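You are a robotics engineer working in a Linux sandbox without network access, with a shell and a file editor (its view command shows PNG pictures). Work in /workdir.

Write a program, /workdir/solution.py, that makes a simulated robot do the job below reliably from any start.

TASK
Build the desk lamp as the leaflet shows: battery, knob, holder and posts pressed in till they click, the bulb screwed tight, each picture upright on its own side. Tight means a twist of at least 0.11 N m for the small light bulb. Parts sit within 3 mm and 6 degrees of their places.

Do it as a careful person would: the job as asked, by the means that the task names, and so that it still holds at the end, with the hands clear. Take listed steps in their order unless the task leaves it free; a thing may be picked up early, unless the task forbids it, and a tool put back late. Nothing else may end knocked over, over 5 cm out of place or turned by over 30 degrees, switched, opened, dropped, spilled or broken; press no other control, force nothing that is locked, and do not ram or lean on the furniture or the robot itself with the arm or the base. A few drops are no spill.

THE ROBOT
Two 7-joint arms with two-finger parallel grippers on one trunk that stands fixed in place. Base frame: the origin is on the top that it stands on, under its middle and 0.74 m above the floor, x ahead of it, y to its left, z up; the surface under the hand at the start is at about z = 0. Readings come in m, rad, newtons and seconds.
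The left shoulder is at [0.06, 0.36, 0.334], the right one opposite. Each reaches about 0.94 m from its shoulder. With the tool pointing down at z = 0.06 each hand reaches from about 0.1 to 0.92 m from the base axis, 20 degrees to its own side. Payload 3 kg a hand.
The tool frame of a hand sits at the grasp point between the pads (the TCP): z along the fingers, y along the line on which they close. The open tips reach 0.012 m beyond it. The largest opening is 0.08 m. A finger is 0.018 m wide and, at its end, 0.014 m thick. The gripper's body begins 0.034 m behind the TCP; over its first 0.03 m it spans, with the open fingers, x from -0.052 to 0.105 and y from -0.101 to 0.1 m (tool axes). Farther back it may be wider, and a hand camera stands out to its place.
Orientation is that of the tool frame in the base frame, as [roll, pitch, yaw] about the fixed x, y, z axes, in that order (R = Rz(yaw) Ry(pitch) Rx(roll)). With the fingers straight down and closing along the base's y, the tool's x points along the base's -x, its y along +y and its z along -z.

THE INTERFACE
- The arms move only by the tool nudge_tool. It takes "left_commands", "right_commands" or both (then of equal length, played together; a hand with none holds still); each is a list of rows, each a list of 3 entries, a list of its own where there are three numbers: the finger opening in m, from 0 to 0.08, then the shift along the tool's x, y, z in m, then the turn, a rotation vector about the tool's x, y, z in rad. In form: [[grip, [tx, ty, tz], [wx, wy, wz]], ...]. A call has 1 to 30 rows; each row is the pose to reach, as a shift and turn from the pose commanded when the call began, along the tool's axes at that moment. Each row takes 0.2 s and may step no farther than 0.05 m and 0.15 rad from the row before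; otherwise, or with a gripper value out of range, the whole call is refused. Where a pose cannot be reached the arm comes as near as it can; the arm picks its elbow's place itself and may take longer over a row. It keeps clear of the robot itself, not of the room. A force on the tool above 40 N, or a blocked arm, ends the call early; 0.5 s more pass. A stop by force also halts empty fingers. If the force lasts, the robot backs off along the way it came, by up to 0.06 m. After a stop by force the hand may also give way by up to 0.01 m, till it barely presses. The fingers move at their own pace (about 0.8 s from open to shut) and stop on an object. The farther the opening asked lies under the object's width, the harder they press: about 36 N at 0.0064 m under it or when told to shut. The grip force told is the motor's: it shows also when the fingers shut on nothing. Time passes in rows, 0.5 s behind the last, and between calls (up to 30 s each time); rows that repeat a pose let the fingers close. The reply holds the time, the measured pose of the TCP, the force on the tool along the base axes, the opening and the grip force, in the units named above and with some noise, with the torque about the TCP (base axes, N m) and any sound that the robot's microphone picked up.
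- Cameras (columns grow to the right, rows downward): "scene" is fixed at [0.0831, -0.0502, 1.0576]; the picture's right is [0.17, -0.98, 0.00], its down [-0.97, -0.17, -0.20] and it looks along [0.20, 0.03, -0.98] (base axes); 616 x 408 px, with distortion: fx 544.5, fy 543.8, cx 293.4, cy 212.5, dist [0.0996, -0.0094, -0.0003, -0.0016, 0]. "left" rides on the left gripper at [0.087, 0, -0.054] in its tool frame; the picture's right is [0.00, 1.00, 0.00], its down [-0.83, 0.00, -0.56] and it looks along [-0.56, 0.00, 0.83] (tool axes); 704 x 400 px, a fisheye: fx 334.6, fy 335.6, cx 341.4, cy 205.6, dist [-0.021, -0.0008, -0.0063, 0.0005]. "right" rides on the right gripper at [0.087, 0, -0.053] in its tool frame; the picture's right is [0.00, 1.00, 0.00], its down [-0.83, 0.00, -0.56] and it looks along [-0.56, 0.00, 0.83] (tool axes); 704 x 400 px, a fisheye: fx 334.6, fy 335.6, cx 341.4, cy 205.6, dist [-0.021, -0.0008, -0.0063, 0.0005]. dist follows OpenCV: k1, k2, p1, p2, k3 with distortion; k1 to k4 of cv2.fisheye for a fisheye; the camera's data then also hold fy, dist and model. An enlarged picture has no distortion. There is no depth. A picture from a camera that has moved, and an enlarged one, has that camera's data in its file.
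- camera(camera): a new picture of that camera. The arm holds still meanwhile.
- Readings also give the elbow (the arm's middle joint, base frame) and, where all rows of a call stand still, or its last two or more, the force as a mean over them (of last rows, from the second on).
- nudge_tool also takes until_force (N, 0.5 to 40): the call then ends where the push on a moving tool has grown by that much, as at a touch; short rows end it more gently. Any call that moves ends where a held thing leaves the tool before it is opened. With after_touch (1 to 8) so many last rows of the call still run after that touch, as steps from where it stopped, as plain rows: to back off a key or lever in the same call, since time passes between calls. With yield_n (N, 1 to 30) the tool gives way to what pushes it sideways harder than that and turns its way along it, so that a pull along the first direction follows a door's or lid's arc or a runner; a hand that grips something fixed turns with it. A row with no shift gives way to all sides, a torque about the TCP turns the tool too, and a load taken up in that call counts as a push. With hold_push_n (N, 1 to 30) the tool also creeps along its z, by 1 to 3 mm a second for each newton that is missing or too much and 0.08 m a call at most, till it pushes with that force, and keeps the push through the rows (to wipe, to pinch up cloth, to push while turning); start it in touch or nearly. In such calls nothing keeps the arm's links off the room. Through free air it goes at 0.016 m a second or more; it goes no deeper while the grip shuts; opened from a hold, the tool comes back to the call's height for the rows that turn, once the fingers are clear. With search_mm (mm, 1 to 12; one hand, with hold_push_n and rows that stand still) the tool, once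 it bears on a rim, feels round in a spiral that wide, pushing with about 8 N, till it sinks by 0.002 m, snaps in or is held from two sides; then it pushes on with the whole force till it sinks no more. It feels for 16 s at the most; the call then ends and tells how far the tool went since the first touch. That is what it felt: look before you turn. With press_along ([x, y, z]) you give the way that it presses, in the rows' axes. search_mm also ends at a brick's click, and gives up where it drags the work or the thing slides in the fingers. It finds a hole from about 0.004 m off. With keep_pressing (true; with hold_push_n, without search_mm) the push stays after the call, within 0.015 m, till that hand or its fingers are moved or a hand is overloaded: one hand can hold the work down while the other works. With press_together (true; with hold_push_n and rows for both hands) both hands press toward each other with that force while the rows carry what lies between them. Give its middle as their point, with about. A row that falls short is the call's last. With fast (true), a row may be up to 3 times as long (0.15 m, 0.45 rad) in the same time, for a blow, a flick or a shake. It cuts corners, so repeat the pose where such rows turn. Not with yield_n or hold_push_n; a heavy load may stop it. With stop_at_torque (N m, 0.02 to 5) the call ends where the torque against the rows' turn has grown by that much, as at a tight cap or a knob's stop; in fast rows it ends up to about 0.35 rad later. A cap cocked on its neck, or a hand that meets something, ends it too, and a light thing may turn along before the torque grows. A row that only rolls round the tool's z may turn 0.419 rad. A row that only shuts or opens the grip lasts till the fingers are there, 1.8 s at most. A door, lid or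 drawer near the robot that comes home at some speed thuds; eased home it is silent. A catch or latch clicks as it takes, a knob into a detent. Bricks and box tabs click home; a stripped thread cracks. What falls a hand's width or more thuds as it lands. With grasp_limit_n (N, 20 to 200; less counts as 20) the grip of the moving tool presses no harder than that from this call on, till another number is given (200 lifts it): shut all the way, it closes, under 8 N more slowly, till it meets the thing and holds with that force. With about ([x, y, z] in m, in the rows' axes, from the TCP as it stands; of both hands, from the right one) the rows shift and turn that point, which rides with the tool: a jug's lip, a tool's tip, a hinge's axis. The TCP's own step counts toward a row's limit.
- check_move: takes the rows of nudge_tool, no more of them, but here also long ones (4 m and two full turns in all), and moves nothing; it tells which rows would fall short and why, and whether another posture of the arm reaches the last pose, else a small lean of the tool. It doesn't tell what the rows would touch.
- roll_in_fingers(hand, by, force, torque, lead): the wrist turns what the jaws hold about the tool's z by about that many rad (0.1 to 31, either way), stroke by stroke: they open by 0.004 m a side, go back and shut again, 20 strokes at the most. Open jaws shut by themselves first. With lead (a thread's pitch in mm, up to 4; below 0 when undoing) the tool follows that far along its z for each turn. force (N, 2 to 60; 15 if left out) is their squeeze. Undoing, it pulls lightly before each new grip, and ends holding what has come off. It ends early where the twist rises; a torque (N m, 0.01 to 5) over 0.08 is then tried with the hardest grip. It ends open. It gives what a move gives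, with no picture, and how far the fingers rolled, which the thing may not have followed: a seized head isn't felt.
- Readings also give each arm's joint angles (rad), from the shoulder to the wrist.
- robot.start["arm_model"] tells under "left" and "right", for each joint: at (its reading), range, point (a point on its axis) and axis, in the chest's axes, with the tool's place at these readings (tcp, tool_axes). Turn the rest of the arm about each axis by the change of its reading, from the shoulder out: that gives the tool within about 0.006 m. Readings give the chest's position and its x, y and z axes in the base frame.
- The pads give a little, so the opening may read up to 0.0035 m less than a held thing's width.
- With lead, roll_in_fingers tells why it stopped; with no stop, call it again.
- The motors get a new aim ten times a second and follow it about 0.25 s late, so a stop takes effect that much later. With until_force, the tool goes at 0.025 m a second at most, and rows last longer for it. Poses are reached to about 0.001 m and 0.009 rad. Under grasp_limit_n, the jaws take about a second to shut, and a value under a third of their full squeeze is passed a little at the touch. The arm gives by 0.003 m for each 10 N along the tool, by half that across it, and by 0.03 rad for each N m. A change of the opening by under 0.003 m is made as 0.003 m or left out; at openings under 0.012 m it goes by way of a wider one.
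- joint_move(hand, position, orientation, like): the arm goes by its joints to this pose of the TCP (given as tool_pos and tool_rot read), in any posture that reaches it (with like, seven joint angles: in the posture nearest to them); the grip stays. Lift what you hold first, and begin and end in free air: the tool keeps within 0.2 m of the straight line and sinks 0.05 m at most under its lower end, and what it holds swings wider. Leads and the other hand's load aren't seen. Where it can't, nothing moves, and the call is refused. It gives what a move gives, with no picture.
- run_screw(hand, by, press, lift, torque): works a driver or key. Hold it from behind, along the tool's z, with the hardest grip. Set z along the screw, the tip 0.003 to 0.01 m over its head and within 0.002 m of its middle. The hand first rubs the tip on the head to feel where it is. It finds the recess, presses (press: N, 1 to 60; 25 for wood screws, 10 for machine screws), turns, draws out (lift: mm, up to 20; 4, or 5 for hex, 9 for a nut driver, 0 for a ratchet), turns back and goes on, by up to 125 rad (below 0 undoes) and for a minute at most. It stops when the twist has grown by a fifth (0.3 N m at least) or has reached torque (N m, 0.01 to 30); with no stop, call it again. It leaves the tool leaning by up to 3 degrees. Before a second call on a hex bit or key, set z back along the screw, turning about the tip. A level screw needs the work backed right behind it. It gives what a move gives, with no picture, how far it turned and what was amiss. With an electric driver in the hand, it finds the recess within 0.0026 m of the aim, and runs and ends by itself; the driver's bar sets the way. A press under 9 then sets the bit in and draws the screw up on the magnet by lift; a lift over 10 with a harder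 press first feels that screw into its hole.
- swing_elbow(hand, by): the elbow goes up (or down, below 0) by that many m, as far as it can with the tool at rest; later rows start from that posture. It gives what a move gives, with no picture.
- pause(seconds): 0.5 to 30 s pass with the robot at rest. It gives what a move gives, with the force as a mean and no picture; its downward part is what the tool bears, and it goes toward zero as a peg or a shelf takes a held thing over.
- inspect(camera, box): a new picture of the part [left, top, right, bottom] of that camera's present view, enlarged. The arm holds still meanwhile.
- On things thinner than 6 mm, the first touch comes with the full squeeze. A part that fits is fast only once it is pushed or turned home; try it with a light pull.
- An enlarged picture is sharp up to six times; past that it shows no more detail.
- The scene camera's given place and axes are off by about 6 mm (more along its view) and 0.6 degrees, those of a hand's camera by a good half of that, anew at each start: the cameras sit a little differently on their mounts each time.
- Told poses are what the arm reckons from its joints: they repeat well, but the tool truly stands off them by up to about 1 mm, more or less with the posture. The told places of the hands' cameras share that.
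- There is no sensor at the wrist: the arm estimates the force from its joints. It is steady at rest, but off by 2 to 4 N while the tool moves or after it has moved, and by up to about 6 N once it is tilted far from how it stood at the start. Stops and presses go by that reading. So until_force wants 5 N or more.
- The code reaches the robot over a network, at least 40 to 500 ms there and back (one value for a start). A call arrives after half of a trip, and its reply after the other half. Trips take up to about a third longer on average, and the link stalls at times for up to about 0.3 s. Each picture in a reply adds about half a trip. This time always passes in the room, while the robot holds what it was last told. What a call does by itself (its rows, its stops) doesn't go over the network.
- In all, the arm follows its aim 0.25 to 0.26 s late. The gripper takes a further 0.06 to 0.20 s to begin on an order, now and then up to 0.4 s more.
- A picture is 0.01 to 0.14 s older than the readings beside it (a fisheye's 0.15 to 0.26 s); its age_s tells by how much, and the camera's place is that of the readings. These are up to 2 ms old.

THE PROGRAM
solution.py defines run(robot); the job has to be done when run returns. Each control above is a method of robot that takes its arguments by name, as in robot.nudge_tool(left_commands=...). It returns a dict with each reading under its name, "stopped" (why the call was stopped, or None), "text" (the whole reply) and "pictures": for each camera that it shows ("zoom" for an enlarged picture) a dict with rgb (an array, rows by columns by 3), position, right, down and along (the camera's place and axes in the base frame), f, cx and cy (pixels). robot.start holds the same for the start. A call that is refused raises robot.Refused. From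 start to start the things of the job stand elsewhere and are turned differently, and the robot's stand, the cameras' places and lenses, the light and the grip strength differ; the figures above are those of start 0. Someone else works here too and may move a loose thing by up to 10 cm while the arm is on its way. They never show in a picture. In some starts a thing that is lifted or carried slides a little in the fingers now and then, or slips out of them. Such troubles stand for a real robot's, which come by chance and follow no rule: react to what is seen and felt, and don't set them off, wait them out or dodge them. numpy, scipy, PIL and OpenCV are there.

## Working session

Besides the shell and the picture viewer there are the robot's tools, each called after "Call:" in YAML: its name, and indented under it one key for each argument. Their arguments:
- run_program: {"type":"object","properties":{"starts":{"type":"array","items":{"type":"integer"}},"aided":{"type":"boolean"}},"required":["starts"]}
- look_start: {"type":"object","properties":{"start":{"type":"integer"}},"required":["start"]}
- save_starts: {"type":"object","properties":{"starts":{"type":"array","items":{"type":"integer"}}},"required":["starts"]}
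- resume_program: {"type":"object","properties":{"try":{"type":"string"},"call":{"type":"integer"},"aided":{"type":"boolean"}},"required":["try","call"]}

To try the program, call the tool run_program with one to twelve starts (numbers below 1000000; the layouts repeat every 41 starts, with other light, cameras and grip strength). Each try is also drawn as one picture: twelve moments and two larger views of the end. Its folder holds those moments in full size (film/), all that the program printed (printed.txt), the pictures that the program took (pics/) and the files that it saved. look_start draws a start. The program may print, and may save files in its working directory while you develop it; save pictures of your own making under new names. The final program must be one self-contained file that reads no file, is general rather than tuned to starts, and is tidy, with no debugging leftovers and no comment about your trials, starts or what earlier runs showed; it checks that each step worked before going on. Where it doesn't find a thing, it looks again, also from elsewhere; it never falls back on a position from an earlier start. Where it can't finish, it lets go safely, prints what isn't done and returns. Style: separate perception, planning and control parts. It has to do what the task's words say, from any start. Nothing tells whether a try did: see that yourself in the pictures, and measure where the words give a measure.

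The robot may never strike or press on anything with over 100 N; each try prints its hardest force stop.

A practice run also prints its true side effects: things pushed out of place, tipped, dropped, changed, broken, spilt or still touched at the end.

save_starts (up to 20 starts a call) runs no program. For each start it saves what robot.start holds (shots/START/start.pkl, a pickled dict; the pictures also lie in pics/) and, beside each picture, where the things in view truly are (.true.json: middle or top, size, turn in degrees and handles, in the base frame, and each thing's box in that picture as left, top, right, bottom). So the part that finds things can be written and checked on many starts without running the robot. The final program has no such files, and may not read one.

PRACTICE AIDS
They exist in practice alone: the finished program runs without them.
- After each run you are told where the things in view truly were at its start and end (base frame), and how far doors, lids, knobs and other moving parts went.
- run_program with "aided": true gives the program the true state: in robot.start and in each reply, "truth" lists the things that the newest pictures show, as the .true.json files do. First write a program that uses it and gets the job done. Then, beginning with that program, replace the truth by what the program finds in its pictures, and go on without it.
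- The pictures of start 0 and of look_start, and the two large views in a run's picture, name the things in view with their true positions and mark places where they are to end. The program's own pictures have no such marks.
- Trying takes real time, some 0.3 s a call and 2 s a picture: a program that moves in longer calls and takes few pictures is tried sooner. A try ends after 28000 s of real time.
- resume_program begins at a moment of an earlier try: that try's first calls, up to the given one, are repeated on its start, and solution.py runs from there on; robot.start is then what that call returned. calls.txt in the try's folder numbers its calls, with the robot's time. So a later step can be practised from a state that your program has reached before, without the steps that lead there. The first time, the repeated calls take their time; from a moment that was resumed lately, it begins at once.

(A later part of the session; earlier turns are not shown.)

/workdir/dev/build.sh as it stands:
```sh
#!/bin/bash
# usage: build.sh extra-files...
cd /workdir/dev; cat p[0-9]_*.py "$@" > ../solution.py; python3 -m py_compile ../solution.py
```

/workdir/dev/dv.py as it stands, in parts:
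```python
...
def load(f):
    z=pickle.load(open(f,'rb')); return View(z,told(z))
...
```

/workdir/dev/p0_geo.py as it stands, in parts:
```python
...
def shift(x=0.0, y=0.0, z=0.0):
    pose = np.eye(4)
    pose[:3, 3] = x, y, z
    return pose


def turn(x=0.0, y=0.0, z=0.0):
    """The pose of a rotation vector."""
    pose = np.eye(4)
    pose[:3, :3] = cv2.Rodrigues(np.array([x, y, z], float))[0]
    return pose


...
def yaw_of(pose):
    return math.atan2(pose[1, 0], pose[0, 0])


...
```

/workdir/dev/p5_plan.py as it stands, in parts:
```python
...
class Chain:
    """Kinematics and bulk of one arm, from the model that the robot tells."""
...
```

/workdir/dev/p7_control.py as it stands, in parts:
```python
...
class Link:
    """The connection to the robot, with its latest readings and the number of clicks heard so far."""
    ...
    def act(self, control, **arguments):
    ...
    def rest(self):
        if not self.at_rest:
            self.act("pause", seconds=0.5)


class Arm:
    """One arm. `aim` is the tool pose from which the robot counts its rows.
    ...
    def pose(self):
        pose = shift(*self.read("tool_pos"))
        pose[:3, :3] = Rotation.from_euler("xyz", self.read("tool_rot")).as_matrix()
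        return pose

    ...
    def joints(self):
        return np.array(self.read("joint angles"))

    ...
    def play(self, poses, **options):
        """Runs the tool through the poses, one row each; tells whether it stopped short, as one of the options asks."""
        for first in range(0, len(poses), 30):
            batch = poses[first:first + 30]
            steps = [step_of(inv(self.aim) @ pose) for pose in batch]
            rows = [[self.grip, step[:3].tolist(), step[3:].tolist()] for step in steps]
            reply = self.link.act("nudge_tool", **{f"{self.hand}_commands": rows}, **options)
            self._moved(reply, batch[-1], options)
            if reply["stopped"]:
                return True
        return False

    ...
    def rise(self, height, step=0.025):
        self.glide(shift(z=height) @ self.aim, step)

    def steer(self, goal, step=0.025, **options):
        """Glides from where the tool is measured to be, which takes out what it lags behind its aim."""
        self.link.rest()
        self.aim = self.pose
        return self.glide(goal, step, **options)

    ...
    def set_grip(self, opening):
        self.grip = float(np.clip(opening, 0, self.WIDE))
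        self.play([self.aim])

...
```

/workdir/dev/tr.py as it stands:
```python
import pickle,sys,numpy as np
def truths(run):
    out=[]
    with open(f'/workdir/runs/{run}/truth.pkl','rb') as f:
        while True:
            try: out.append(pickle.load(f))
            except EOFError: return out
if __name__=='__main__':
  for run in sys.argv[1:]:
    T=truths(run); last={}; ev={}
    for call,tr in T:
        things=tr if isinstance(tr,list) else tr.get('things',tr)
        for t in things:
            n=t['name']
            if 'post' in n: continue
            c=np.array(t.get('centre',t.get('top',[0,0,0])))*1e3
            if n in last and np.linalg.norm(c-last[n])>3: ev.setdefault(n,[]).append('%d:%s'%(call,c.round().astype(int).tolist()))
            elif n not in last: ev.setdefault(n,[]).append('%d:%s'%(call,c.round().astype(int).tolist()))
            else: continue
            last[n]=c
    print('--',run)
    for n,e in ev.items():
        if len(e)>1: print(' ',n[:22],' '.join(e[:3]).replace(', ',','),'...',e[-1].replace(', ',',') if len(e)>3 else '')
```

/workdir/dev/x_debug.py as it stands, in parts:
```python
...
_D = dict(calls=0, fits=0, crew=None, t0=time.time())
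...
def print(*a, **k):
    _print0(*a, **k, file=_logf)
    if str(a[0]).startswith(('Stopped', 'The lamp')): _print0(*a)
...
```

```bash
cd /workdir/dev; python3 - <<'E'
import pickle,numpy as np
from tr import truths
for run in ['021_start0','021_start1','021_start9']:
    T=truths(run); print(run)
    last=None
    for call,tr in T:
        for t in tr:
            if 'bulb' in t['name'] and 'holder' not in t['name']:
                s={k:v for k,v in t.items() if k not in('box','name','size')}
                if s!=last and call>270: print(call,str(s)[:260])
                last=s
    print([ (t['name'],t) for t in T[-1][1] if 'bulb' in t['name']])
E
```

```text
021_start0
271 {'centre': [0.281, 0.021, 0.078], 'yaw': -178.0, 'tilt': 1, 'foot_top_z': [0.047, 0.109]}
272 {'centre': [0.282, 0.022, 0.078], 'yaw': -178.0, 'tilt': 1, 'foot_top_z': [0.047, 0.109]}
274 {'centre': [0.282, 0.022, 0.079], 'yaw': -178.0, 'tilt': 1, 'foot_top_z': [0.047, 0.11]}
276 {'centre': [0.282, 0.022, 0.068], 'yaw': -178.0, 'tilt': 0, 'foot_top_z': [0.037, 0.099]}
284 {'centre': [0.281, 0.021, 0.068], 'yaw': -178.0, 'tilt': 0, 'foot_top_z': [0.037, 0.099]}
286 {'centre': [0.281, 0.022, 0.068], 'yaw': 96.0, 'tilt': 0, 'foot_top_z': [0.037, 0.098]}
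287 {'centre': [0.282, 0.021, 0.067], 'yaw': 10.0, 'tilt': 1, 'foot_top_z': [0.036, 0.098]}
296 {'centre': [0.281, 0.021, 0.066], 'yaw': -76.0, 'tilt': 1, 'foot_top_z': [0.035, 0.097]}
297 {'centre': [0.282, 0.021, 0.066], 'yaw': -161.0, 'tilt': 0, 'foot_top_z': [0.035, 0.096]}
305 {'centre': [0.282, 0.021, 0.066], 'yaw': -161.0, 'tilt': 0, 'foot_top_z': [0.035, 0.097]}
307 {'centre': [0.282, 0.021, 0.066], 'yaw': 176.0, 'tilt': 1, 'foot_top_z': [0.034, 0.097]}
309 {'centre': [0.282, 0.021, 0.066], 'yaw': 176.0, 'tilt': 0, 'foot_top_z': [0.035, 0.096]}
316 {'centre': [0.282, 0.02, 0.065], 'yaw': 91.0, 'tilt': 1, 'foot_top_z': [0.034, 0.096]}
317 {'centre': [0.282, 0.021, 0.064], 'yaw': 7.0, 'tilt': 0, 'foot_top_z': [0.033, 0.095]}
324 {'centre': [0.282, 0.022, 0.064], 'yaw': 7.0, 'tilt': 0, 'foot_top_z': [0.033, 0.095]}
326 {'centre': [0.282, 0.021, 0.064], 'yaw': -62.0, 'tilt': 0, 'foot_top_z': [0.033, 0.095]}
333 {'centre': [0.282, 0.021, 0.064], 'yaw': -62.0, 'tilt': 0, 'foot_top_z': [0.033, 0.094]}
335 {'centre': [0.282, 0.021, 0.063], 'yaw': -147.0, 'tilt': 0, 'foot_top_z': [0.032, 0.094]}
336 {'centre': [0.281, 0.021, 0.063], 'yaw': -160.0, 'tilt': 0, 'foot_top_z': [0.032, 0.094]}
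337 {'centre': [0.282, 0.021, 0.063], 'yaw': -160.0, 'tilt': 0, 'foot_top_z': [0.032, 0.094]}
377 {'centre': [0.281, 0.021, 0.063], 'yaw': -160.0, 'tilt': 0, 'foot_top_z': [0.032, 0.094]}
379 {'centre': [0.281, 0.022, 0.063], 'yaw': -160.0, 'tilt': 0, 'foot_top_z': [0.032, 0.094]}
416 {'centre': [0.281, 0.023, 0.063], 'yaw': -160.0, 'tilt': 0, 'foot_top_z': [0.032, 0.094]}
417 {'centre': [0.281, 0.022, 0.063], 'yaw': -160.0, 'tilt': 0, 'foot_top_z': [0.032, 0.094]}
500 {'centre': [0.281, 0.023, 0.064], 'yaw': -160.0, 'tilt': 1, 'foot_top_z': [0.033, 0.095]}
502 {'centre': [0.281, 0.022, 0.063], 'yaw': -160.0, 'tilt': 0, 'foot_top_z': [0.032, 0.094]}
[('bulb holder', {'name': 'bulb holder', 'centre': [0.281, 0.022, 0.028], 'size': [0.028, 0.028, 0.037], 'yaw': -131.0, 'tilt': 0, 'foot_top_z': [0.009, 0.046]}), ('small light bulb', {'name': 'small light bulb', 'centre': [0.281, 0.022, 0.063], 'size': [0.035, 0.035, 0.061], 'yaw': -160.0, 'tilt': 0, 'foot_top_z': [0.032, 0.094]})]
021_start1
395 {'centre': [0.48, 0.09, 0.014], 'yaw': -64.0, 'tilt': 76, 'foot_top_z': [-0.017, 0.045]}
397 {'centre': [0.479, 0.089, 0.056], 'yaw': -60.0, 'tilt': 70, 'foot_top_z': [0.023, 0.089]}
398 {'centre': [0.479, 0.089, 0.216], 'yaw': -59.0, 'tilt': 70, 'foot_top_z': [0.183, 0.249]}
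399 {'centre': [0.46, 0.12, 0.215], 'yaw': 46.0, 'tilt': 47, 'foot_top_z': [0.177, 0.254]}
400 {'centre': [0.46, 0.119, 0.195], 'yaw': 46.0, 'tilt': 47, 'foot_top_z': [0.156, 0.233]}
401 {'centre': [0.46, 0.119, 0.195], 'yaw': 46.0, 'tilt': 47, 'foot_top_z': [0.157, 0.234]}
402 {'centre': [0.459, 0.071, 0.16], 'yaw': 46.0, 'tilt': 47, 'foot_top_z': [0.121, 0.198]}
403 {'centre': [0.459, 0.072, 0.16], 'yaw': 46.0, 'tilt': 47, 'foot_top_z': [0.121, 0.198]}
411 {'centre': [0.46, 0.075, 0.158], 'yaw': 47.0, 'tilt': 47, 'foot_top_z': [0.119, 0.196]}
412 {'centre': [0.459, 0.073, 0.158], 'yaw': 46.0, 'tilt': 47, 'foot_top_z': [0.12, 0.197]}
414 {'centre': [0.459, 0.075, 0.158], 'yaw': 42.0, 'tilt': 49, 'foot_top_z': [0.119, 0.196]}
415 {'centre': [0.452, 0.092, 0.17], 'yaw': 44.0, 'tilt': 49, 'foot_top_z': [0.132, 0.209]}
416 {'centre': [0.455, 0.098, 0.181], 'yaw': 45.0, 'tilt': 49, 'foot_top_z': [0.143, 0.219]}
417 {'centre': [0.448, -0.064, 0.385], 'yaw': 86.0, 'tilt': 41, 'foot_top_z': [0.348, 0.422]}
418 {'centre': [0.329, -0.342, 0.451], 'yaw': 84.0, 'tilt': 4, 'foot_top_z': [0.419, 0.483]}
423 {'centre': [0.329, -0.342, 0.451], 'yaw': 84.0, 'tilt': 4, 'foot_top_z': [0.418, 0.483]}
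430 {'centre': [0.253, -0.202, 0.234], 'yaw': -176.0, 'tilt': 55, 'foot_top_z': [0.197, 0.271]}
431 {'centre': [0.292, -0.119, 0.209], 'yaw': -169.0, 'tilt': 28, 'foot_top_z': [0.173, 0.246]}
432 {'centre': [0.245, 0.072, 0.23], 'yaw': -144.0, 'tilt': 3, 'foot_top_z': [0.197, 0.262]}
433 {'centre': [0.245, 0.071, 0.11], 'yaw': -144.0, 'tilt': 3, 'foot_top_z': [0.078, 0.142]}
437 {'centre': [0.245, 0.072, 0.092], 'yaw': -145.0, 'tilt': 3, 'foot_top_z': [0.06, 0.124]}
441 {'centre': [0.244, 0.072, 0.085], 'yaw': -144.0, 'tilt': 3, 'foot_top_z': [0.053, 0.117]}
443 {'centre': [0.245, 0.072, 0.083], 'yaw': -144.0, 'tilt': 3, 'foot_top_z': [0.052, 0.115]}
444 {'centre': [0.245, 0.072, 0.078], 'yaw': -144.0, 'tilt': 3, 'foot_top_z': [0.046, 0.11]}
446 {'centre': [0.244, 0.072, 0.078], 'yaw': -144.0, 'tilt': 3, 'foot_top_z': [0.046, 0.11]}
450 {'centre': [0.244, 0.071, 0.069], 'yaw': -144.0, 'tilt': 2, 'foot_top_z': [0.037, 0.1]}
453 {'centre': [0.244, 0.071, 0.069], 'yaw': -144.0, 'tilt': 1, 'foot_top_z': [0.037, 0.1]}
458 {'centre': [0.244, 0.072, 0.07], 'yaw': -144.0, 'tilt': 2, 'foot_top_z': [0.038, 0.101]}
460 {'centre': [0.245, 0.072, 0.068], 'yaw': 131.0, 'tilt': 3, 'foot_top_z': [0.036, 0.1]}
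461 {'centre': [0.245, 0.072, 0.068], 'yaw': 107.0, 'tilt': 3, 'foot_top_z': [0.036, 0.1]}
468 {'centre': [0.245, 0.072, 0.068], 'yaw': 107.0, 'tilt': 2, 'foot_top_z': [0.036, 0.1]}
470 {'centre': [0.245, 0.072, 0.068], 'yaw': 102.0, 'tilt': 3, 'foot_top_z': [0.036, 0.1]}
472 {'centre': [0.245, 0.072, 0.068], 'yaw': 102.0, 'tilt': 2, 'foot_top_z': [0.036, 0.1]}
477 {'centre': [0.245, 0.072, 0.068], 'yaw': 102.0, 'tilt': 3, 'foot_top_z': [0.036, 0.1]}
479 {'centre': [0.245, 0.072, 0.068], 'yaw': 92.0, 'tilt': 3, 'foot_top_z': [0.036, 0.1]}
488 {'centre': [0.245, 0.072, 0.067], 'yaw': 8.0, 'tilt': 2, 'foot_top_z': [0.035, 0.099]}
489 {'centre': [0.245, 0.072, 0.067], 'yaw': -28.0, 'tilt': 3, 'foot_top_z': [0.035, 0.098]}
491 {'centre': [0.245, 0.072, 0.067], 'yaw': -28.0, 'tilt': 2, 'foot_top_z': [0.036, 0.098]}
498 {'centre': [0.245, 0.071, 0.066], 'yaw': -112.0, 'tilt': 2, 'foot_top_z': [0.035, 0.097]}
499 {'centre': [0.245, 0.071, 0.065], 'yaw': 164.0, 'tilt': 2, 'foot_top_z': [0.034, 0.097]}
501 {'centre': [0.245, 0.071, 0.065], 'yaw': 164.0, 'tilt': 1, 'foot_top_z': [0.034, 0.097]}
506 {'centre': [0.244, 0.072, 0.066], 'yaw': 164.0, 'tilt': 2, 'foot_top_z': [0.034, 0.097]}
508 {'centre': [0.245, 0.072, 0.065], 'yaw': 79.0, 'tilt': 3, 'foot_top_z': [0.033, 0.096]}
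509 {'centre': [0.245, 0.072, 0.065], 'yaw': 68.0, 'tilt': 3, 'foot_top_z': [0.033, 0.096]}
511 {'centre': [0.245, 0.072, 0.065], 'yaw': 68.0, 'tilt': 2, 'foot_top_z': [0.033, 0.096]}
518 {'centre': [0.245, 0.072, 0.065], 'yaw': 60.0, 'tilt': 3, 'foot_top_z': [0.033, 0.096]}
520 {'centre': [0.245, 0.072, 0.065], 'yaw': 60.0, 'tilt': 2, 'foot_top_z': [0.033, 0.096]}
525 {'centre': [0.245, 0.072, 0.065], 'yaw': 60.0, 'tilt': 3, 'foot_top_z': [0.033, 0.097]}
527 {'centre': [0.245, 0.072, 0.064], 'yaw': 14.0, 'tilt': 2, 'foot_top_z': [0.033, 0.096]}
536 {'centre': [0.245, 0.072, 0.064], 'yaw': -70.0, 'tilt': 2, 'foot_top_z': [0.032, 0.095]}
537 {'centre': [0.246, 0.071, 0.063], 'yaw': -155.0, 'tilt': 3, 'foot_top_z': [0.031, 0.095]}
539 {'centre': [0.246, 0.071, 0.063], 'yaw': -155.0, 'tilt': 2, 'foot_top_z': [0.032, 0.095]}
544 {'centre': [0.245, 0.073, 0.063], 'yaw': -155.0, 'tilt': 3, 'foot_top_z': [0.031, 0.095]}
546 {'centre': [0.245, 0.072, 0.062], 'yaw': 121.0, 'tilt': 2, 'foot_top_z': [0.031, 0.094]}
547 {'centre': [0.246, 0.072, 0.062], 'yaw': 106.0, 'tilt': 2, 'foot_top_z': [0.031, 0.094]}
554 {'centre': [0.245, 0.072, 0.062], 'yaw': 106.0, 'tilt': 2, 'foot_top_z': [0.031, 0.094]}
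556 {'centre': [0.245, 0.072, 0.062], 'yaw': 25.0, 'tilt': 2, 'foot_top_z': [0.03, 0.093]}
595 {'centre': [0.245, 0.072, 0.062], 'yaw': 25.0, 'tilt': 1, 'foot_top_z': [0.03, 0.093]}
596 {'centre': [0.245, 0.071, 0.062], 'yaw': 25.0, 'tilt': 1, 'foot_top_z': [0.03, 0.093]}
639 {'centre': [0.245, 0.072, 0.062], 'yaw': 25.0, 'tilt': 2, 'foot_top_z': [0.03, 0.093]}
642 {'centre': [0.245, 0.072, 0.062], 'yaw': 25.0, 'tilt': 1, 'foot_top_z': [0.03, 0.093]}
678 {'centre': [0.245, 0.071, 0.062], 'yaw': 25.0, 'tilt': 1, 'foot_top_z': [0.03, 0.093]}
[('bulb holder', {'name': 'bulb holder', 'centre': [0.244, 0.071, 0.028], 'size': [0.028, 0.028, 0.037], 'yaw': 99.0, 'tilt': 1, 'foot_top_z': [0.009, 0.047]}), ('small light bulb', {'name': 'small light bulb', 'centre': [0.245, 0.071, 0.062], 'size': [0.035, 0.035, 0.061], 'yaw': 25.0, 'tilt': 1, 'foot_top_z': [0.03, 0.093]})]
021_start9
273 {'centre': [0.415, -0.201, 0.014], 'yaw': 23.0, 'tilt': 75, 'foot_top_z': [-0.015, 0.043]}
275 {'centre': [0.414, -0.2, 0.058], 'yaw': 23.0, 'tilt': 75, 'foot_top_z': [0.029, 0.087]}
276 {'centre': [0.415, -0.2, 0.218], 'yaw': 23.0, 'tilt': 75, 'foot_top_z': [0.189, 0.247]}
277 {'centre': [0.47, 0.107, 0.263], 'yaw': 58.0, 'tilt': 43, 'foot_top_z': [0.225, 0.3]}
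278 {'centre': [0.47, 0.107, 0.263], 'yaw': 58.0, 'tilt': 44, 'foot_top_z': [0.225, 0.3]}
279 {'centre': [0.468, 0.066, 0.218], 'yaw': 58.0, 'tilt': 43, 'foot_top_z': [0.181, 0.255]}
280 {'centre': [0.468, 0.066, 0.218], 'yaw': 58.0, 'tilt': 43, 'foot_top_z': [0.181, 0.256]}
289 {'centre': [0.468, 0.066, 0.218], 'yaw': 58.0, 'tilt': 43, 'foot_top_z': [0.181, 0.255]}
291 {'centre': [0.467, 0.066, 0.218], 'yaw': 58.0, 'tilt': 43, 'foot_top_z': [0.18, 0.255]}
294 {'centre': [0.387, 0.024, 0.239], 'yaw': 21.0, 'tilt': 32, 'foot_top_z': [0.203, 0.275]}
295 {'centre': [0.226, -0.068, 0.191], 'yaw': 0.0, 'tilt': 1, 'foot_top_z': [0.16, 0.222]}
296 {'centre': [0.226, -0.068, 0.112], 'yaw': 0.0, 'tilt': 1, 'foot_top_z': [0.081, 0.142]}
297 {'centre': [0.226, -0.068, 0.111], 'yaw': 0.0, 'tilt': 1, 'foot_top_z': [0.08, 0.142]}
300 {'centre': [0.227, -0.068, 0.092], 'yaw': -1.0, 'tilt': 1, 'foot_top_z': [0.061, 0.123]}
304 {'centre': [0.227, -0.068, 0.084], 'yaw': 0.0, 'tilt': 1, 'foot_top_z': [0.053, 0.115]}
307 {'centre': [0.227, -0.069, 0.078], 'yaw': 0.0, 'tilt': 1, 'foot_top_z': [0.047, 0.109]}
309 {'centre': [0.227, -0.068, 0.078], 'yaw': 0.0, 'tilt': 1, 'foot_top_z': [0.047, 0.109]}
311 {'centre': [0.227, -0.068, 0.068], 'yaw': 0.0, 'tilt': 0, 'foot_top_z': [0.037, 0.099]}
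312 {'centre': [0.227, -0.068, 0.068], 'yaw': 0.0, 'tilt': 0, 'foot_top_z': [0.038, 0.099]}
314 {'centre': [0.226, -0.068, 0.068], 'yaw': 0.0, 'tilt': 0, 'foot_top_z': [0.037, 0.099]}
322 {'centre': [0.227, -0.068, 0.068], 'yaw': -86.0, 'tilt': 0, 'foot_top_z': [0.037, 0.098]}
323 {'centre': [0.227, -0.068, 0.067], 'yaw': -172.0, 'tilt': 1, 'foot_top_z': [0.036, 0.098]}
325 {'centre': [0.227, -0.068, 0.067], 'yaw': -172.0, 'tilt': 0, 'foot_top_z': [0.036, 0.098]}
331 {'centre': [0.227, -0.068, 0.067], 'yaw': -172.0, 'tilt': 1, 'foot_top_z': [0.036, 0.098]}
333 {'centre': [0.227, -0.068, 0.066], 'yaw': 102.0, 'tilt': 0, 'foot_top_z': [0.035, 0.097]}
334 {'centre': [0.227, -0.068, 0.066], 'yaw': 16.0, 'tilt': 0, 'foot_top_z': [0.035, 0.096]}
344 {'centre': [0.227, -0.068, 0.065], 'yaw': -53.0, 'tilt': 0, 'foot_top_z': [0.034, 0.096]}
351 {'centre': [0.226, -0.069, 0.065], 'yaw': -53.0, 'tilt': 0, 'foot_top_z': [0.034, 0.096]}
353 {'centre': [0.226, -0.068, 0.064], 'yaw': -138.0, 'tilt': 1, 'foot_top_z': [0.033, 0.095]}
354 {'centre': [0.227, -0.068, 0.064], 'yaw': 137.0, 'tilt': 1, 'foot_top_z': [0.033, 0.095]}
356 {'centre': [0.227, -0.068, 0.064], 'yaw': 138.0, 'tilt': 1, 'foot_top_z': [0.033, 0.095]}
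361 {'centre': [0.227, -0.068, 0.064], 'yaw': 137.0, 'tilt': 1, 'foot_top_z': [0.033, 0.095]}
363 {'centre': [0.227, -0.068, 0.063], 'yaw': 53.0, 'tilt': 0, 'foot_top_z': [0.032, 0.094]}
364 {'centre': [0.227, -0.068, 0.062], 'yaw': -32.0, 'tilt': 0, 'foot_top_z': [0.031, 0.093]}
366 {'centre': [0.227, -0.068, 0.062], 'yaw': -32.0, 'tilt': 0, 'foot_top_z': [0.032, 0.093]}
373 {'centre': [0.227, -0.068, 0.062], 'yaw': -116.0, 'tilt': 1, 'foot_top_z': [0.031, 0.093]}
374 {'centre': [0.227, -0.068, 0.061], 'yaw': -178.0, 'tilt': 1, 'foot_top_z': [0.03, 0.092]}
381 {'centre': [0.227, -0.068, 0.061], 'yaw': -178.0, 'tilt': 0, 'foot_top_z': [0.03, 0.092]}
382 {'centre': [0.227, -0.068, 0.061], 'yaw': -178.0, 'tilt': 1, 'foot_top_z': [0.03, 0.092]}
383 {'centre': [0.227, -0.068, 0.061], 'yaw': -179.0, 'tilt': 1, 'foot_top_z': [0.03, 0.093]}
427 {'centre': [0.227, -0.068, 0.061], 'yaw': -179.0, 'tilt': 1, 'foot_top_z': [0.03, 0.092]}
430 {'centre': [0.228, -0.068, 0.061], 'yaw': -179.0, 'tilt': 1, 'foot_top_z': [0.03, 0.092]}
464 {'centre': [0.228, -0.069, 0.062], 'yaw': -179.0, 'tilt': 1, 'foot_top_z': [0.031, 0.093]}
467 {'centre': [0.228, -0.068, 0.061], 'yaw': -179.0, 'tilt': 1, 'foot_top_z': [0.03, 0.092]}
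505 {'centre': [0.228, -0.067, 0.061], 'yaw': -179.0, 'tilt': 1, 'foot_top_z': [0.03, 0.092]}
506 {'centre': [0.228, -0.068, 0.062], 'yaw': -179.0, 'tilt': 1, 'foot_top_z': [0.031, 0.093]}
507 {'centre': [0.228, -0.069, 0.062], 'yaw': -179.0, 'tilt': 1, 'foot_top_z': [0.031, 0.093]}
508 {'centre': [0.228, -0.069, 0.061], 'yaw': -179.0, 'tilt': 1, 'foot_top_z': [0.03, 0.092]}
548 {'centre': [0.228, -0.069, 0.062], 'yaw': -179.0, 'tilt': 1, 'foot_top_z': [0.031, 0.093]}
551 {'centre': [0.228, -0.069, 0.061], 'yaw': -179.0, 'tilt': 1, 'foot_top_z': [0.03, 0.092]}
[('bulb holder', {'name': 'bulb holder', 'centre': [0.228, -0.069, 0.028], 'size': [0.028, 0.028, 0.037], 'yaw': 105.0, 'tilt': 1, 'foot_top_z': [0.009, 0.046]}), ('small light bulb', {'name': 'small light bulb', 'centre': [0.228, -0.069, 0.061], 'size': [0.035, 0.035, 0.061], 'yaw': -179.0, 'tilt': 1, 'foot_top_z': [0.03, 0.092]})]
```

```bash
cd /workdir/dev; cat > /tmp/x_exp.py <<'E'
def run(robot):
    import pickle
    st = pickle.load(open('/workdir/runs/021_start0/state_bulb.pkl', 'rb'))
    for k, v in st['start'].items(): robot.start.setdefault(k, v)
    link = Link(robot); _D['calls'] = 336
    arm = Arm(link, 'left', Chain(st['start'], 'left'))
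    def tell():
        r = link.act('inspect', camera='scene', box=[100, 100, 500, 400])
        print('   TRUTH', [(t['name'][:6], t['centre'], t['yaw']) for t in r.get('truth', []) if 'bulb' in t['name'] or 'base' in t['name']], 'hand yaw %.1f' % math.degrees(yaw_of(arm.pose)), 'q7 %.2f' % arm.joints[6])
    link.act('pause', seconds=.5); arm.aim = arm.pose; tell()
    home = arm.pose
    for k in range(7):
        arm.set_grip(0.046); arm.steer(shift(z=arm.pose[2,3]-home[2,3]) @ home @ turn(z=-1.2)); tell()
        r = link.act('roll_in_fingers', hand='left', by=1.0, force=15.0, torque=0.15, lead=2.8); print(r['text'].split('chest axes')[1][50:])
        arm.aim = arm.pose; tell()
    for limit in (20, 20, 200, 200):
        arm.set_grip(0.046); arm.steer(shift(z=arm.pose[2,3]-home[2,3]) @ home @ turn(z=-1.2))
        arm.grip = 0; arm.play([arm.aim], grasp_limit_n=limit); link.rest()
        arm.play([arm.aim] * 10, hold_push_n=12.0)
        for j in range(3):
            arm.play([arm.aim @ turn(z=a) for a in np.linspace(0, .3, 8)[1:]], hold_push_n=12.0); tell()
    arm.set_grip(0.046); arm.rise(.06); tell()
E
./build.sh x_debug.py /tmp/x_exp.py
```

```text
(no output)
```

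Call:
resume_program:
  try: "021_start0"
  call: 336
  aided: true

```text
start 0: the program ran to its end; ended at 831 s after 95 calls; force stops 0; side effects: none; picture: runs/022_start0/film.png
truly, at the start (base frame, m): lamp base middle [0.305, 0.003, 0.018], turned 52.0 degrees; green tree panel middle [0.414, 0.423, 0.059], turned -86.0 degrees; blue rocket panel middle [0.427, 0.259, 0.059], turned -86.0 degrees; yellow star panel middle [0.433, 0.178, 0.059], turned -86.0 degrees; red heart panel middle [0.418, 0.341, 0.059], turned -86.0 degrees; lamp roof middle [0.231, 0.255, 0.012], turned 115.0 degrees; corner post middle [0.356, -0.197, 0.072], turned -97.0 degrees; corner post middle [0.349, -0.249, 0.072], turned -97.0 degrees; corner post middle [0.343, -0.3, 0.072], turned -97.0 degrees; corner post middle [0.337, -0.352, 0.072], turned -97.0 degrees; bulb holder middle [0.471, 0.008, 0.014], turned 163.0 degrees; small light bulb middle [0.495, -0.146, 0.014], turned -75.0 degrees; lamp battery middle [0.079, -0.183, 0.009], turned 120.0 degrees; dimmer knob middle [0.419, -0.277, 0.009], turned -51.0 degrees; lamp leaflet middle [0.652, -0.013, 0.133], turned -90.0 degrees; lamp parts stand middle [0.311, -0.27, 0.009], turned -97.0 degrees
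truly, at the end (base frame, m): lamp base middle [0.271, -0.012, 0.018], turned -19.0 degrees; green tree panel middle [0.414, 0.423, 0.059], turned -86.0 degrees; blue rocket panel middle [0.427, 0.259, 0.059], turned -86.0 degrees; yellow star panel middle [0.433, 0.178, 0.059], turned -86.0 degrees; red heart panel middle [0.418, 0.341, 0.059], turned -86.0 degrees; lamp roof middle [0.231, 0.255, 0.012], turned 115.0 degrees; corner post middle [0.356, -0.197, 0.072], turned -97.0 degrees; corner post middle [0.349, -0.249, 0.072], turned -97.0 degrees; corner post middle [0.343, -0.3, 0.072], turned -97.0 degrees; corner post middle [0.337, -0.352, 0.072], turned -97.0 degrees; bulb holder middle [0.281, 0.016, 0.028], turned 157.0 degrees; small light bulb middle [0.281, 0.016, 0.061], turned -74.0 degrees; lamp battery middle [0.228, -0.059, 0.029], turned -19.0 degrees; dimmer knob middle [0.286, -0.079, 0.033], turned -73.0 degrees; lamp parts stand middle [0.311, -0.27, 0.009], turned -97.0 degrees; panel stand middle [0.422, 0.3, 0.01], turned -86.0 degrees
```

```bash
cd /workdir/runs/022_start0; sed -E 's/nudge_tool //; s/ +/ /g; s/\[ /[/g' log.txt | grep -v "pause\|^$\|set_grip" | cut -c1-250
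```

```text
 TRUTH [('lamp b', [0.305, 0.003, 0.018], 52.0), ('bulb h', [0.282, 0.021, 0.028], -131.0), ('small ', [0.282, 0.021, 0.063], -160.0)] hand yaw 68.7 q7 -0.84
 339 653.1 _run_code left [281.4 20.8 78.9] F [-1.5 2.7 3.1] Mz 0.28 w 46.0 g 0 rows 1 [0. 0. 0. 0. 0. -0.] 
 341 657.4 _run_code left [281.5 21. 79.2] F [-1.9 1.7 2.6] Mz 0.18 w 46.0 g 0 rows 12 [0. 0. 0. -0. 0. -1200.] 
 TRUTH [('lamp b', [0.305, 0.003, 0.018], 52.0), ('bulb h', [0.282, 0.021, 0.028], -131.0), ('small ', [0.282, 0.021, 0.063], -160.0)] hand yaw 137.8 q7 0.30
 343 664.5 _run_code left roll_in_fi [281.4 21. 78.6] F [-1.2 4. 1.7] Mz 0.06 w 51.2 g 0 {'by': 1.0, 'force': 15.0, 'torque': 0.15, 'lead': 2.8} {'fingers rolled': 0.995, 'strokes': 1} 
0]]
fingers rolled: 0.995
strokes: 1
 TRUTH [('lamp b', [0.305, 0.003, 0.018], 52.0), ('bulb h', [0.281, 0.021, 0.028], -131.0), ('small ', [0.281, 0.021, 0.062], 142.0)] hand yaw 80.4 q7 -0.61
 345 665.8 _run_code left [281.5 21. 78.7] F [-1.3 3.9 1.8] Mz 0.06 w 46.3 g 0 rows 1 [0. -0. 0. -0. -0. -0.] 
 347 669.7 _run_code left [281.4 21.2 78.3] F [-2.3 3.1 3.5] Mz 0.04 w 46.3 g 0 rows 10 [-0.23 -0.16 0. -2.71 2.91 -996. ] 
 TRUTH [('lamp b', [0.305, 0.003, 0.018], 52.0), ('bulb h', [0.281, 0.021, 0.028], -131.0), ('small ', [0.281, 0.021, 0.062], 142.0)] hand yaw 137.7 q7 0.35
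 349 676.7 _run_code left roll_in_fi [281.3 21.1 77.8] F [-2.3 2.8 4.5] Mz 0.32 w 51.5 g 0 {'by': 1.0, 'force': 15.0, 'torque': 0.15, 'lead': 2.8} {'fingers rolled': 0.995, 'strokes': 1} 
0]]
fingers rolled: 0.995
strokes: 1
 TRUTH [('lamp b', [0.305, 0.003, 0.018], 52.0), ('bulb h', [0.281, 0.021, 0.028], -131.0), ('small ', [0.281, 0.021, 0.062], 85.0)] hand yaw 80.3 q7 -0.58
 351 678.1 _run_code left [281.3 21.1 77.8] F [-2.3 2.7 4.5] Mz 0.32 w 46.3 g 0 rows 1 [0. -0. 0. 0. -0. -0.] 
 353 681.9 _run_code left [281.2 20.8 77.9] F [-2. 3.3 0.3] Mz 0.16 w 46.3 g 0 rows 10 [-0.3 0.05 -0. 4.61 -1.41 -998.01] 
 TRUTH [('lamp b', [0.305, 0.003, 0.018], 52.0), ('bulb h', [0.281, 0.021, 0.028], -131.0), ('small ', [0.281, 0.021, 0.062], 85.0)] hand yaw 137.4 q7 0.34
 355 689.1 _run_code left roll_in_fi [281.1 20.3 77.4] F [-1.5 2.6 2.2] Mz 0.03 w 51.5 g 0 {'by': 1.0, 'force': 15.0, 'torque': 0.15, 'lead': 2.8} {'fingers rolled': 0.995, 'strokes': 1} 
0]]
fingers rolled: 0.995
strokes: 1
 TRUTH [('lamp b', [0.305, 0.003, 0.018], 52.0), ('bulb h', [0.281, 0.021, 0.028], -131.0), ('small ', [0.281, 0.021, 0.062], 28.0)] hand yaw 80.0 q7 -0.59
 357 690.4 _run_code left [281.1 20.3 77.3] F [-1.5 2.7 2.2] Mz 0.04 w 46.3 g 0 rows 1 [0. -0. 0. -0. 0. 0.] 
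 359 694.5 _run_code left [281.3 20.4 77.5] F [-2.4 3.2 2.9] Mz 0.07 w 46.3 g 0 rows 11 [0.53 0.11 -0. -2.56 -1.75 -1003. ] 
 TRUTH [('lamp b', [0.305, 0.003, 0.018], 52.0), ('bulb h', [0.281, 0.021, 0.028], -131.0), ('small ', [0.281, 0.021, 0.062], 28.0)] hand yaw 137.5 q7 0.34
 361 708.4 _run_code left roll_in_fi [281.3 20.5 77.3] F [-0.9 2.1 1.1] Mz 0.00 w 51.5 g 0 {'by': 1.0, 'force': 15.0, 'torque': 0.15, 'lead': 2.8} {'fingers rolled': 0.192, 'strokes': 2} the twist at the wrist rose to the torque asked for
0]]
fingers rolled: 0.192
strokes: 2
stopped: the twist at the wrist rose to the torque asked for
 TRUTH [('lamp b', [0.305, 0.003, 0.018], 51.0), ('bulb h', [0.282, 0.021, 0.028], -131.0), ('small ', [0.281, 0.021, 0.061], 3.0)] hand yaw 113.5 q7 -0.05
 363 709.7 _run_code left [281.3 20.6 77.3] F [-0.7 2.1 0.9] Mz 0.00 w 46.3 g 0 rows 1 [-0. 0. -0. -0. 0. 0.] 
 365 712.5 _run_code left [281.5 20.8 77.1] F [-2.9 2.7 0.7] Mz 0.02 w 46.3 g 0 rows 5 [0.28 0.12 -0. -2.44 1.71 -418. ] 
 TRUTH [('lamp b', [0.305, 0.003, 0.018], 51.0), ('bulb h', [0.282, 0.021, 0.028], -131.0), ('small ', [0.281, 0.021, 0.061], 3.0)] hand yaw 137.7 q7 0.35
 367 725.7 _run_code left roll_in_fi [282. 21.2 77. ] F [-1.3 1.8 2.5] Mz -0.07 w 51.2 g 0 {'by': 1.0, 'force': 15.0, 'torque': 0.15, 'lead': 2.8} {'fingers rolled': 0.035, 'strokes': 2} the twist at the wrist rose to the torque asked for
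0]]
fingers rolled: 0.035
strokes: 2
stopped: the twist at the wrist rose to the torque asked for
 TRUTH [('lamp b', [0.304, 0.002, 0.018], 48.0), ('bulb h', [0.282, 0.022, 0.028], -135.0), ('small ', [0.282, 0.022, 0.061], -5.0)] hand yaw 129.7 q7 0.21
 369 727.1 _run_code left [282. 21.2 77. ] F [-1.3 2. 2.6] Mz -0.07 w 46.0 g 0 rows 1 [-0. 0. 0. -0. 0. 0.] 
 371 729.3 _run_code left [281.2 21.1 76.8] F [-0.4 2.7 1.4] Mz -0.11 w 46.0 g 0 rows 2 [0.14 -0.79 0. -3.56 0.89 -135. ] 
 TRUTH [('lamp b', [0.304, 0.002, 0.018], 48.0), ('bulb h', [0.282, 0.022, 0.028], -135.0), ('small ', [0.282, 0.022, 0.061], -5.0)] hand yaw 137.7 q7 0.35
 373 742.5 _run_code left roll_in_fi [281.4 21.3 76.7] F [-0.8 1.2 0.6] Mz -0.08 w 51.5 g 0 {'by': 1.0, 'force': 15.0, 'torque': 0.15, 'lead': 2.8} {'fingers rolled': 0.035, 'strokes': 2} the twist at the wrist rose to the torque asked for
0]]
fingers rolled: 0.035
strokes: 2
stopped: the twist at the wrist rose to the torque asked for
 TRUTH [('lamp b', [0.304, 0.0, 0.018], 44.0), ('bulb h', [0.283, 0.021, 0.028], -140.0), ('small ', [0.282, 0.021, 0.062], -11.0)] hand yaw 131.2 q7 0.23
 375 743.8 _run_code left [281.4 21.3 76.7] F [-0.8 1.2 0.6] Mz -0.08 w 46.3 g 0 rows 1 [-0. 0. 0. -0. 0. 0.] 
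 377 746.1 _run_code left [281.4 20.5 76.7] F [-2.5 2.7 -0.1] Mz -0.08 w 46.3 g 0 rows 2 [-0.31 -0.4 0. -8.55 1.66 -109.01] 
 TRUTH [('lamp b', [0.304, 0.0, 0.018], 44.0), ('bulb h', [0.283, 0.021, 0.028], -140.0), ('small ', [0.282, 0.021, 0.062], -11.0)] hand yaw 137.6 q7 0.36
 379 759.2 _run_code left roll_in_fi [282. 21. 76.6] F [-1.8 0.1 1.4] Mz 0.00 w 51.5 g 0 {'by': 1.0, 'force': 15.0, 'torque': 0.15, 'lead': 2.8} {'fingers rolled': 0.017, 'strokes': 2} the twist at the wrist rose to the torque asked for
0]]
fingers rolled: 0.017
strokes: 2
stopped: the twist at the wrist rose to the torque asked for
 TRUTH [('lamp b', [0.302, -0.002, 0.018], 38.0), ('bulb h', [0.283, 0.021, 0.028], -145.0), ('small ', [0.283, 0.021, 0.062], -16.0)] hand yaw 132.3 q7 0.27
 381 760.5 _run_code left [282. 21. 76.6] F [-1.8 0.1 1.4] Mz 0.00 w 46.5 g 0 rows 1 [-0. 0. 0. -0. 0. 0.] 
 383 762.6 _run_code left [281.2 20.6 76.5] F [-0.4 3.1 3.5] Mz 0.00 w 46.5 g 0 rows 1 [0.32 -0.65 -0. -1.54 3.06 -90. ] 
 384 764.2 _run_code left [281.3 20.4 76.5] F [0.3 2.5 3.1] Mz 0.02 w 33.3 g 18 rows 1 [-0. 0. 0. 0. -0. 0.] {'grasp_limit_n': 20} 
 386 768.1 _run_code left [281.5 20.1 76.4] F [-0.5 4.6 11.6] Mz 0.05 w 33.3 g 17 rows 10 [-0. 0. 0. 0. -0. 0.] {'hold_push_n': 12.0} 
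 387 770.1 _run_code left [281.8 20.8 75.1] F [0.1 4.5 9.2] Mz 0.25 w 33.5 g 19 rows 7 [-0. -0. 0. 0. -0. 300.] {'hold_push_n': 12.0} 
 TRUTH [('lamp b', [0.302, -0.002, 0.018], 38.0), ('bulb h', [0.283, 0.021, 0.028], -148.0), ('small ', [0.283, 0.02, 0.061], -19.0)] hand yaw 121.3 q7 0.10
 389 772.5 _run_code left [282.1 20.4 72.9] F [0.1 5. 12.5] Mz 0.27 w 33.5 g 18 rows 7 [-0. 0. 0. -0. -0. 300.] {'hold_push_n': 12.0} 
 TRUTH [('lamp b', [0.302, -0.002, 0.018], 38.0), ('bulb h', [0.283, 0.021, 0.028], -148.0), ('small ', [0.283, 0.02, 0.061], -19.0)] hand yaw 104.0 q7 -0.17
 391 774.8 _run_code left [282.3 20.3 71.2] F [0.1 2.7 12.8] Mz 0.41 w 33.5 g 18 rows 7 [-0. 0. 0. 0. 0. 300.] {'hold_push_n': 12.0} 
 TRUTH [('lamp b', [0.302, -0.002, 0.018], 38.0), ('bulb h', [0.283, 0.021, 0.028], -148.0), ('small ', [0.282, 0.02, 0.061], -19.0)] hand yaw 86.9 q7 -0.42
 393 776.8 _run_code left [282.4 20.5 71.1] F [0. 2. 3.8] Mz 0.13 w 45.5 g 0 rows 1 [0. 0. 0. 0. -0. 0.] 
 395 780.5 _run_code left [279.8 20.8 68. ] F [-1.3 2.8 1.1] Mz -0.05 w 45.5 g 0 rows 9 [0.24 -1.12 0.09 3.41 3.4 -885.99] 
 396 782.0 _run_code left [280. 21.1 68.1] F [-1.5 3.3 1.6] Mz -0.04 w 33.8 g 18 rows 1 [0. 0. 0. -0. -0. -0.] {'grasp_limit_n': 20} 
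 398 785.8 _run_code left [280.5 20.4 67.8] F [-4.2 5.8 9.8] Mz -0.01 w 33.5 g 18 rows 10 [0. 0. 0. -0. -0. -0.] {'hold_push_n': 12.0} 
 399 787.9 _run_code left [280.7 21.6 61.3] F [0.1 3. 8.5] Mz 0.33 w 29.9 g 19 rows 7 [0. 0. 0. 0. -0. 300.] {'hold_push_n': 12.0} 
 TRUTH [('lamp b', [0.301, -0.003, 0.018], 39.0), ('bulb h', [0.283, 0.02, 0.028], -146.0), ('small ', [0.282, 0.02, 0.062], -17.0)] hand yaw 120.3 q7 0.13
 401 790.2 _run_code left [280.8 20.6 60.7] F [-3.8 5.1 12.2] Mz 0.54 w 28.9 g 20 rows 7 [-0. 0. 0. 0. -0. 300.] {'hold_push_n': 12.0} 
 TRUTH [('lamp b', [0.297, -0.007, 0.018], 31.0), ('bulb h', [0.282, 0.018, 0.028], -157.0), ('small ', [0.282, 0.018, 0.061], -28.0)] hand yaw 103.6 q7 -0.12
 403 792.6 _run_code left [280.3 20.6 60.6] F [-4.9 3.2 10.6] Mz 0.88 w 28.6 g 18 rows 7 [-0. 0. 0. -0. 0. 300.] {'hold_push_n': 12.0} 
 TRUTH [('lamp b', [0.29, -0.011, 0.018], 19.0), ('bulb h', [0.28, 0.018, 0.027], -170.0), ('small ', [0.28, 0.018, 0.061], -41.0)] hand yaw 86.7 q7 -0.38
 405 794.4 _run_code left [279.9 21.3 60.6] F [-4.1 0.8 1.1] Mz 0.13 w 46.3 g 0 rows 1 [0. 0. 0. 0. 0. -0.] 
 407 798.1 _run_code left [280.9 20. 58.1] F [-2.4 0.9 4.2] Mz 0.03 w 46.5 g 0 rows 9 [-0.42 1.33 -0. -2.86 -0.72 -888. ] 
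 408 799.1 _run_code left [281.8 20.5 58.1] F [-0.5 3.1 5. ] Mz 0.03 w 27.3 g 36 rows 1 [0. 0. 0. -0. -0. -0.] {'grasp_limit_n': 200} 
 410 803.0 _run_code left [281.7 20.5 57.9] F [0.5 5.1 10.4] Mz 0.08 w 27.3 g 36 rows 10 [0. 0. 0. -0. -0. -0.] {'hold_push_n': 12.0} 
 411 805.1 _run_code left [281.9 19.8 57.5] F [-1.2 1.6 9.8] Mz 0.63 w 26.8 g 36 rows 7 [-0. 0. 0. 0. -0. 300.] {'hold_push_n': 12.0} 
 TRUTH [('lamp b', [0.29, -0.014, 0.018], 10.0), ('bulb h', [0.284, 0.016, 0.028], -178.0), ('small ', [0.284, 0.016, 0.061], -49.0)] hand yaw 120.2 q7 0.14
 413 807.5 _run_code left [282.4 19.9 57.3] F [-0.9 2.6 11.1] Mz 0.61 w 27.0 g 36 rows 7 [0. 0. 0. -0. 0. 300.] {'hold_push_n': 12.0} 
 TRUTH [('lamp b', [0.285, -0.014, 0.018], 2.0), ('bulb h', [0.284, 0.015, 0.028], 173.0), ('small ', [0.284, 0.015, 0.061], -57.0)] hand yaw 103.4 q7 -0.11
 415 809.9 _run_code left [282.4 19.8 57.3] F [-0.8 3.3 14.7] Mz 0.81 w 27.0 g 36 rows 7 [0. 0. 0. -0. 0. 300.] {'hold_push_n': 12.0} 
 TRUTH [('lamp b', [0.281, -0.015, 0.018], -3.0), ('bulb h', [0.282, 0.015, 0.028], 169.0), ('small ', [0.282, 0.015, 0.061], -62.0)] hand yaw 86.1 q7 -0.36
 417 811.9 _run_code left [282.5 20. 57.6] F [-3.2 2.4 3.4] Mz 0.03 w 46.0 g 0 rows 1 [0. 0. 0. -0. -0. 0.] 
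 419 815.5 _run_code left [280.3 19.7 57.7] F [-2.7 1. 10.3] Mz 0.00 w 46.0 g 0 rows 9 [0.72 -1.25 -0.01 -1.26 3.49 -896.99] 
 420 816.8 _run_code left [279.8 19. 57.8] F [-2.7 0.8 12. ] Mz 0.01 w 27.3 g 36 rows 1 [0. 0. -0. 0. 0. -0.] {'grasp_limit_n': 200} 
 422 820.7 _run_code left [279.8 19. 57.7] F [-2.5 0.7 11.9] Mz -0.02 w 27.0 g 36 rows 10 [0. 0. -0. 0. 0. -0.] {'hold_push_n': 12.0} 
 423 822.8 _run_code left [280.7 20. 57.4] F [-2. 3.1 12.8] Mz 0.73 w 27.0 g 36 rows 7 [-0. -0. 0. 0. -0. 300.] {'hold_push_n': 12.0} 
 TRUTH [('lamp b', [0.281, -0.014, 0.018], -4.0), ('bulb h', [0.283, 0.016, 0.027], 169.0), ('small ', [0.283, 0.016, 0.061], -62.0)] hand yaw 119.9 q7 0.15
 425 825.1 _run_code left [280.7 20.7 57.5] F [-1.2 4.9 9.1] Mz 0.58 w 26.8 g 36 rows 7 [0. 0. 0. 0. -0. 300.] {'hold_push_n': 12.0} 
 TRUTH [('lamp b', [0.278, -0.014, 0.018], -7.0), ('bulb h', [0.282, 0.016, 0.028], 165.0), ('small ', [0.282, 0.016, 0.061], -66.0)] hand yaw 102.7 q7 -0.11
 427 827.5 _run_code left [280.7 20.4 57.5] F [-0.6 3.5 12.5] Mz 0.92 w 27.0 g 36 rows 7 [-0. 0. 0. 0. 0. 300.] {'hold_push_n': 12.0} 
 TRUTH [('lamp b', [0.272, -0.013, 0.018], -17.0), ('bulb h', [0.281, 0.016, 0.027], 154.0), ('small ', [0.281, 0.016, 0.061], -76.0)] hand yaw 86.2 q7 -0.35
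 429 829.6 _run_code left [280.8 20.6 57.8] F [-0.3 2.6 2.4] Mz 0.13 w 46.0 g 0 rows 1 [0. 0. 0. 0. -0. -0.] 
 430 830.9 _run_code left [279.7 21.4 113.3] F [-2.2 2.7 0.8] Mz 0.15 w 46.0 g 0 rows 3 [0.12 0.22 -60. 0. -0. -0. ] 
 TRUTH [('lamp b', [0.271, -0.012, 0.018], -19.0), ('bulb h', [0.281, 0.016, 0.028], 157.0), ('small ', [0.281, 0.016, 0.061], -74.0)] hand yaw 84.4 q7 -0.61
```

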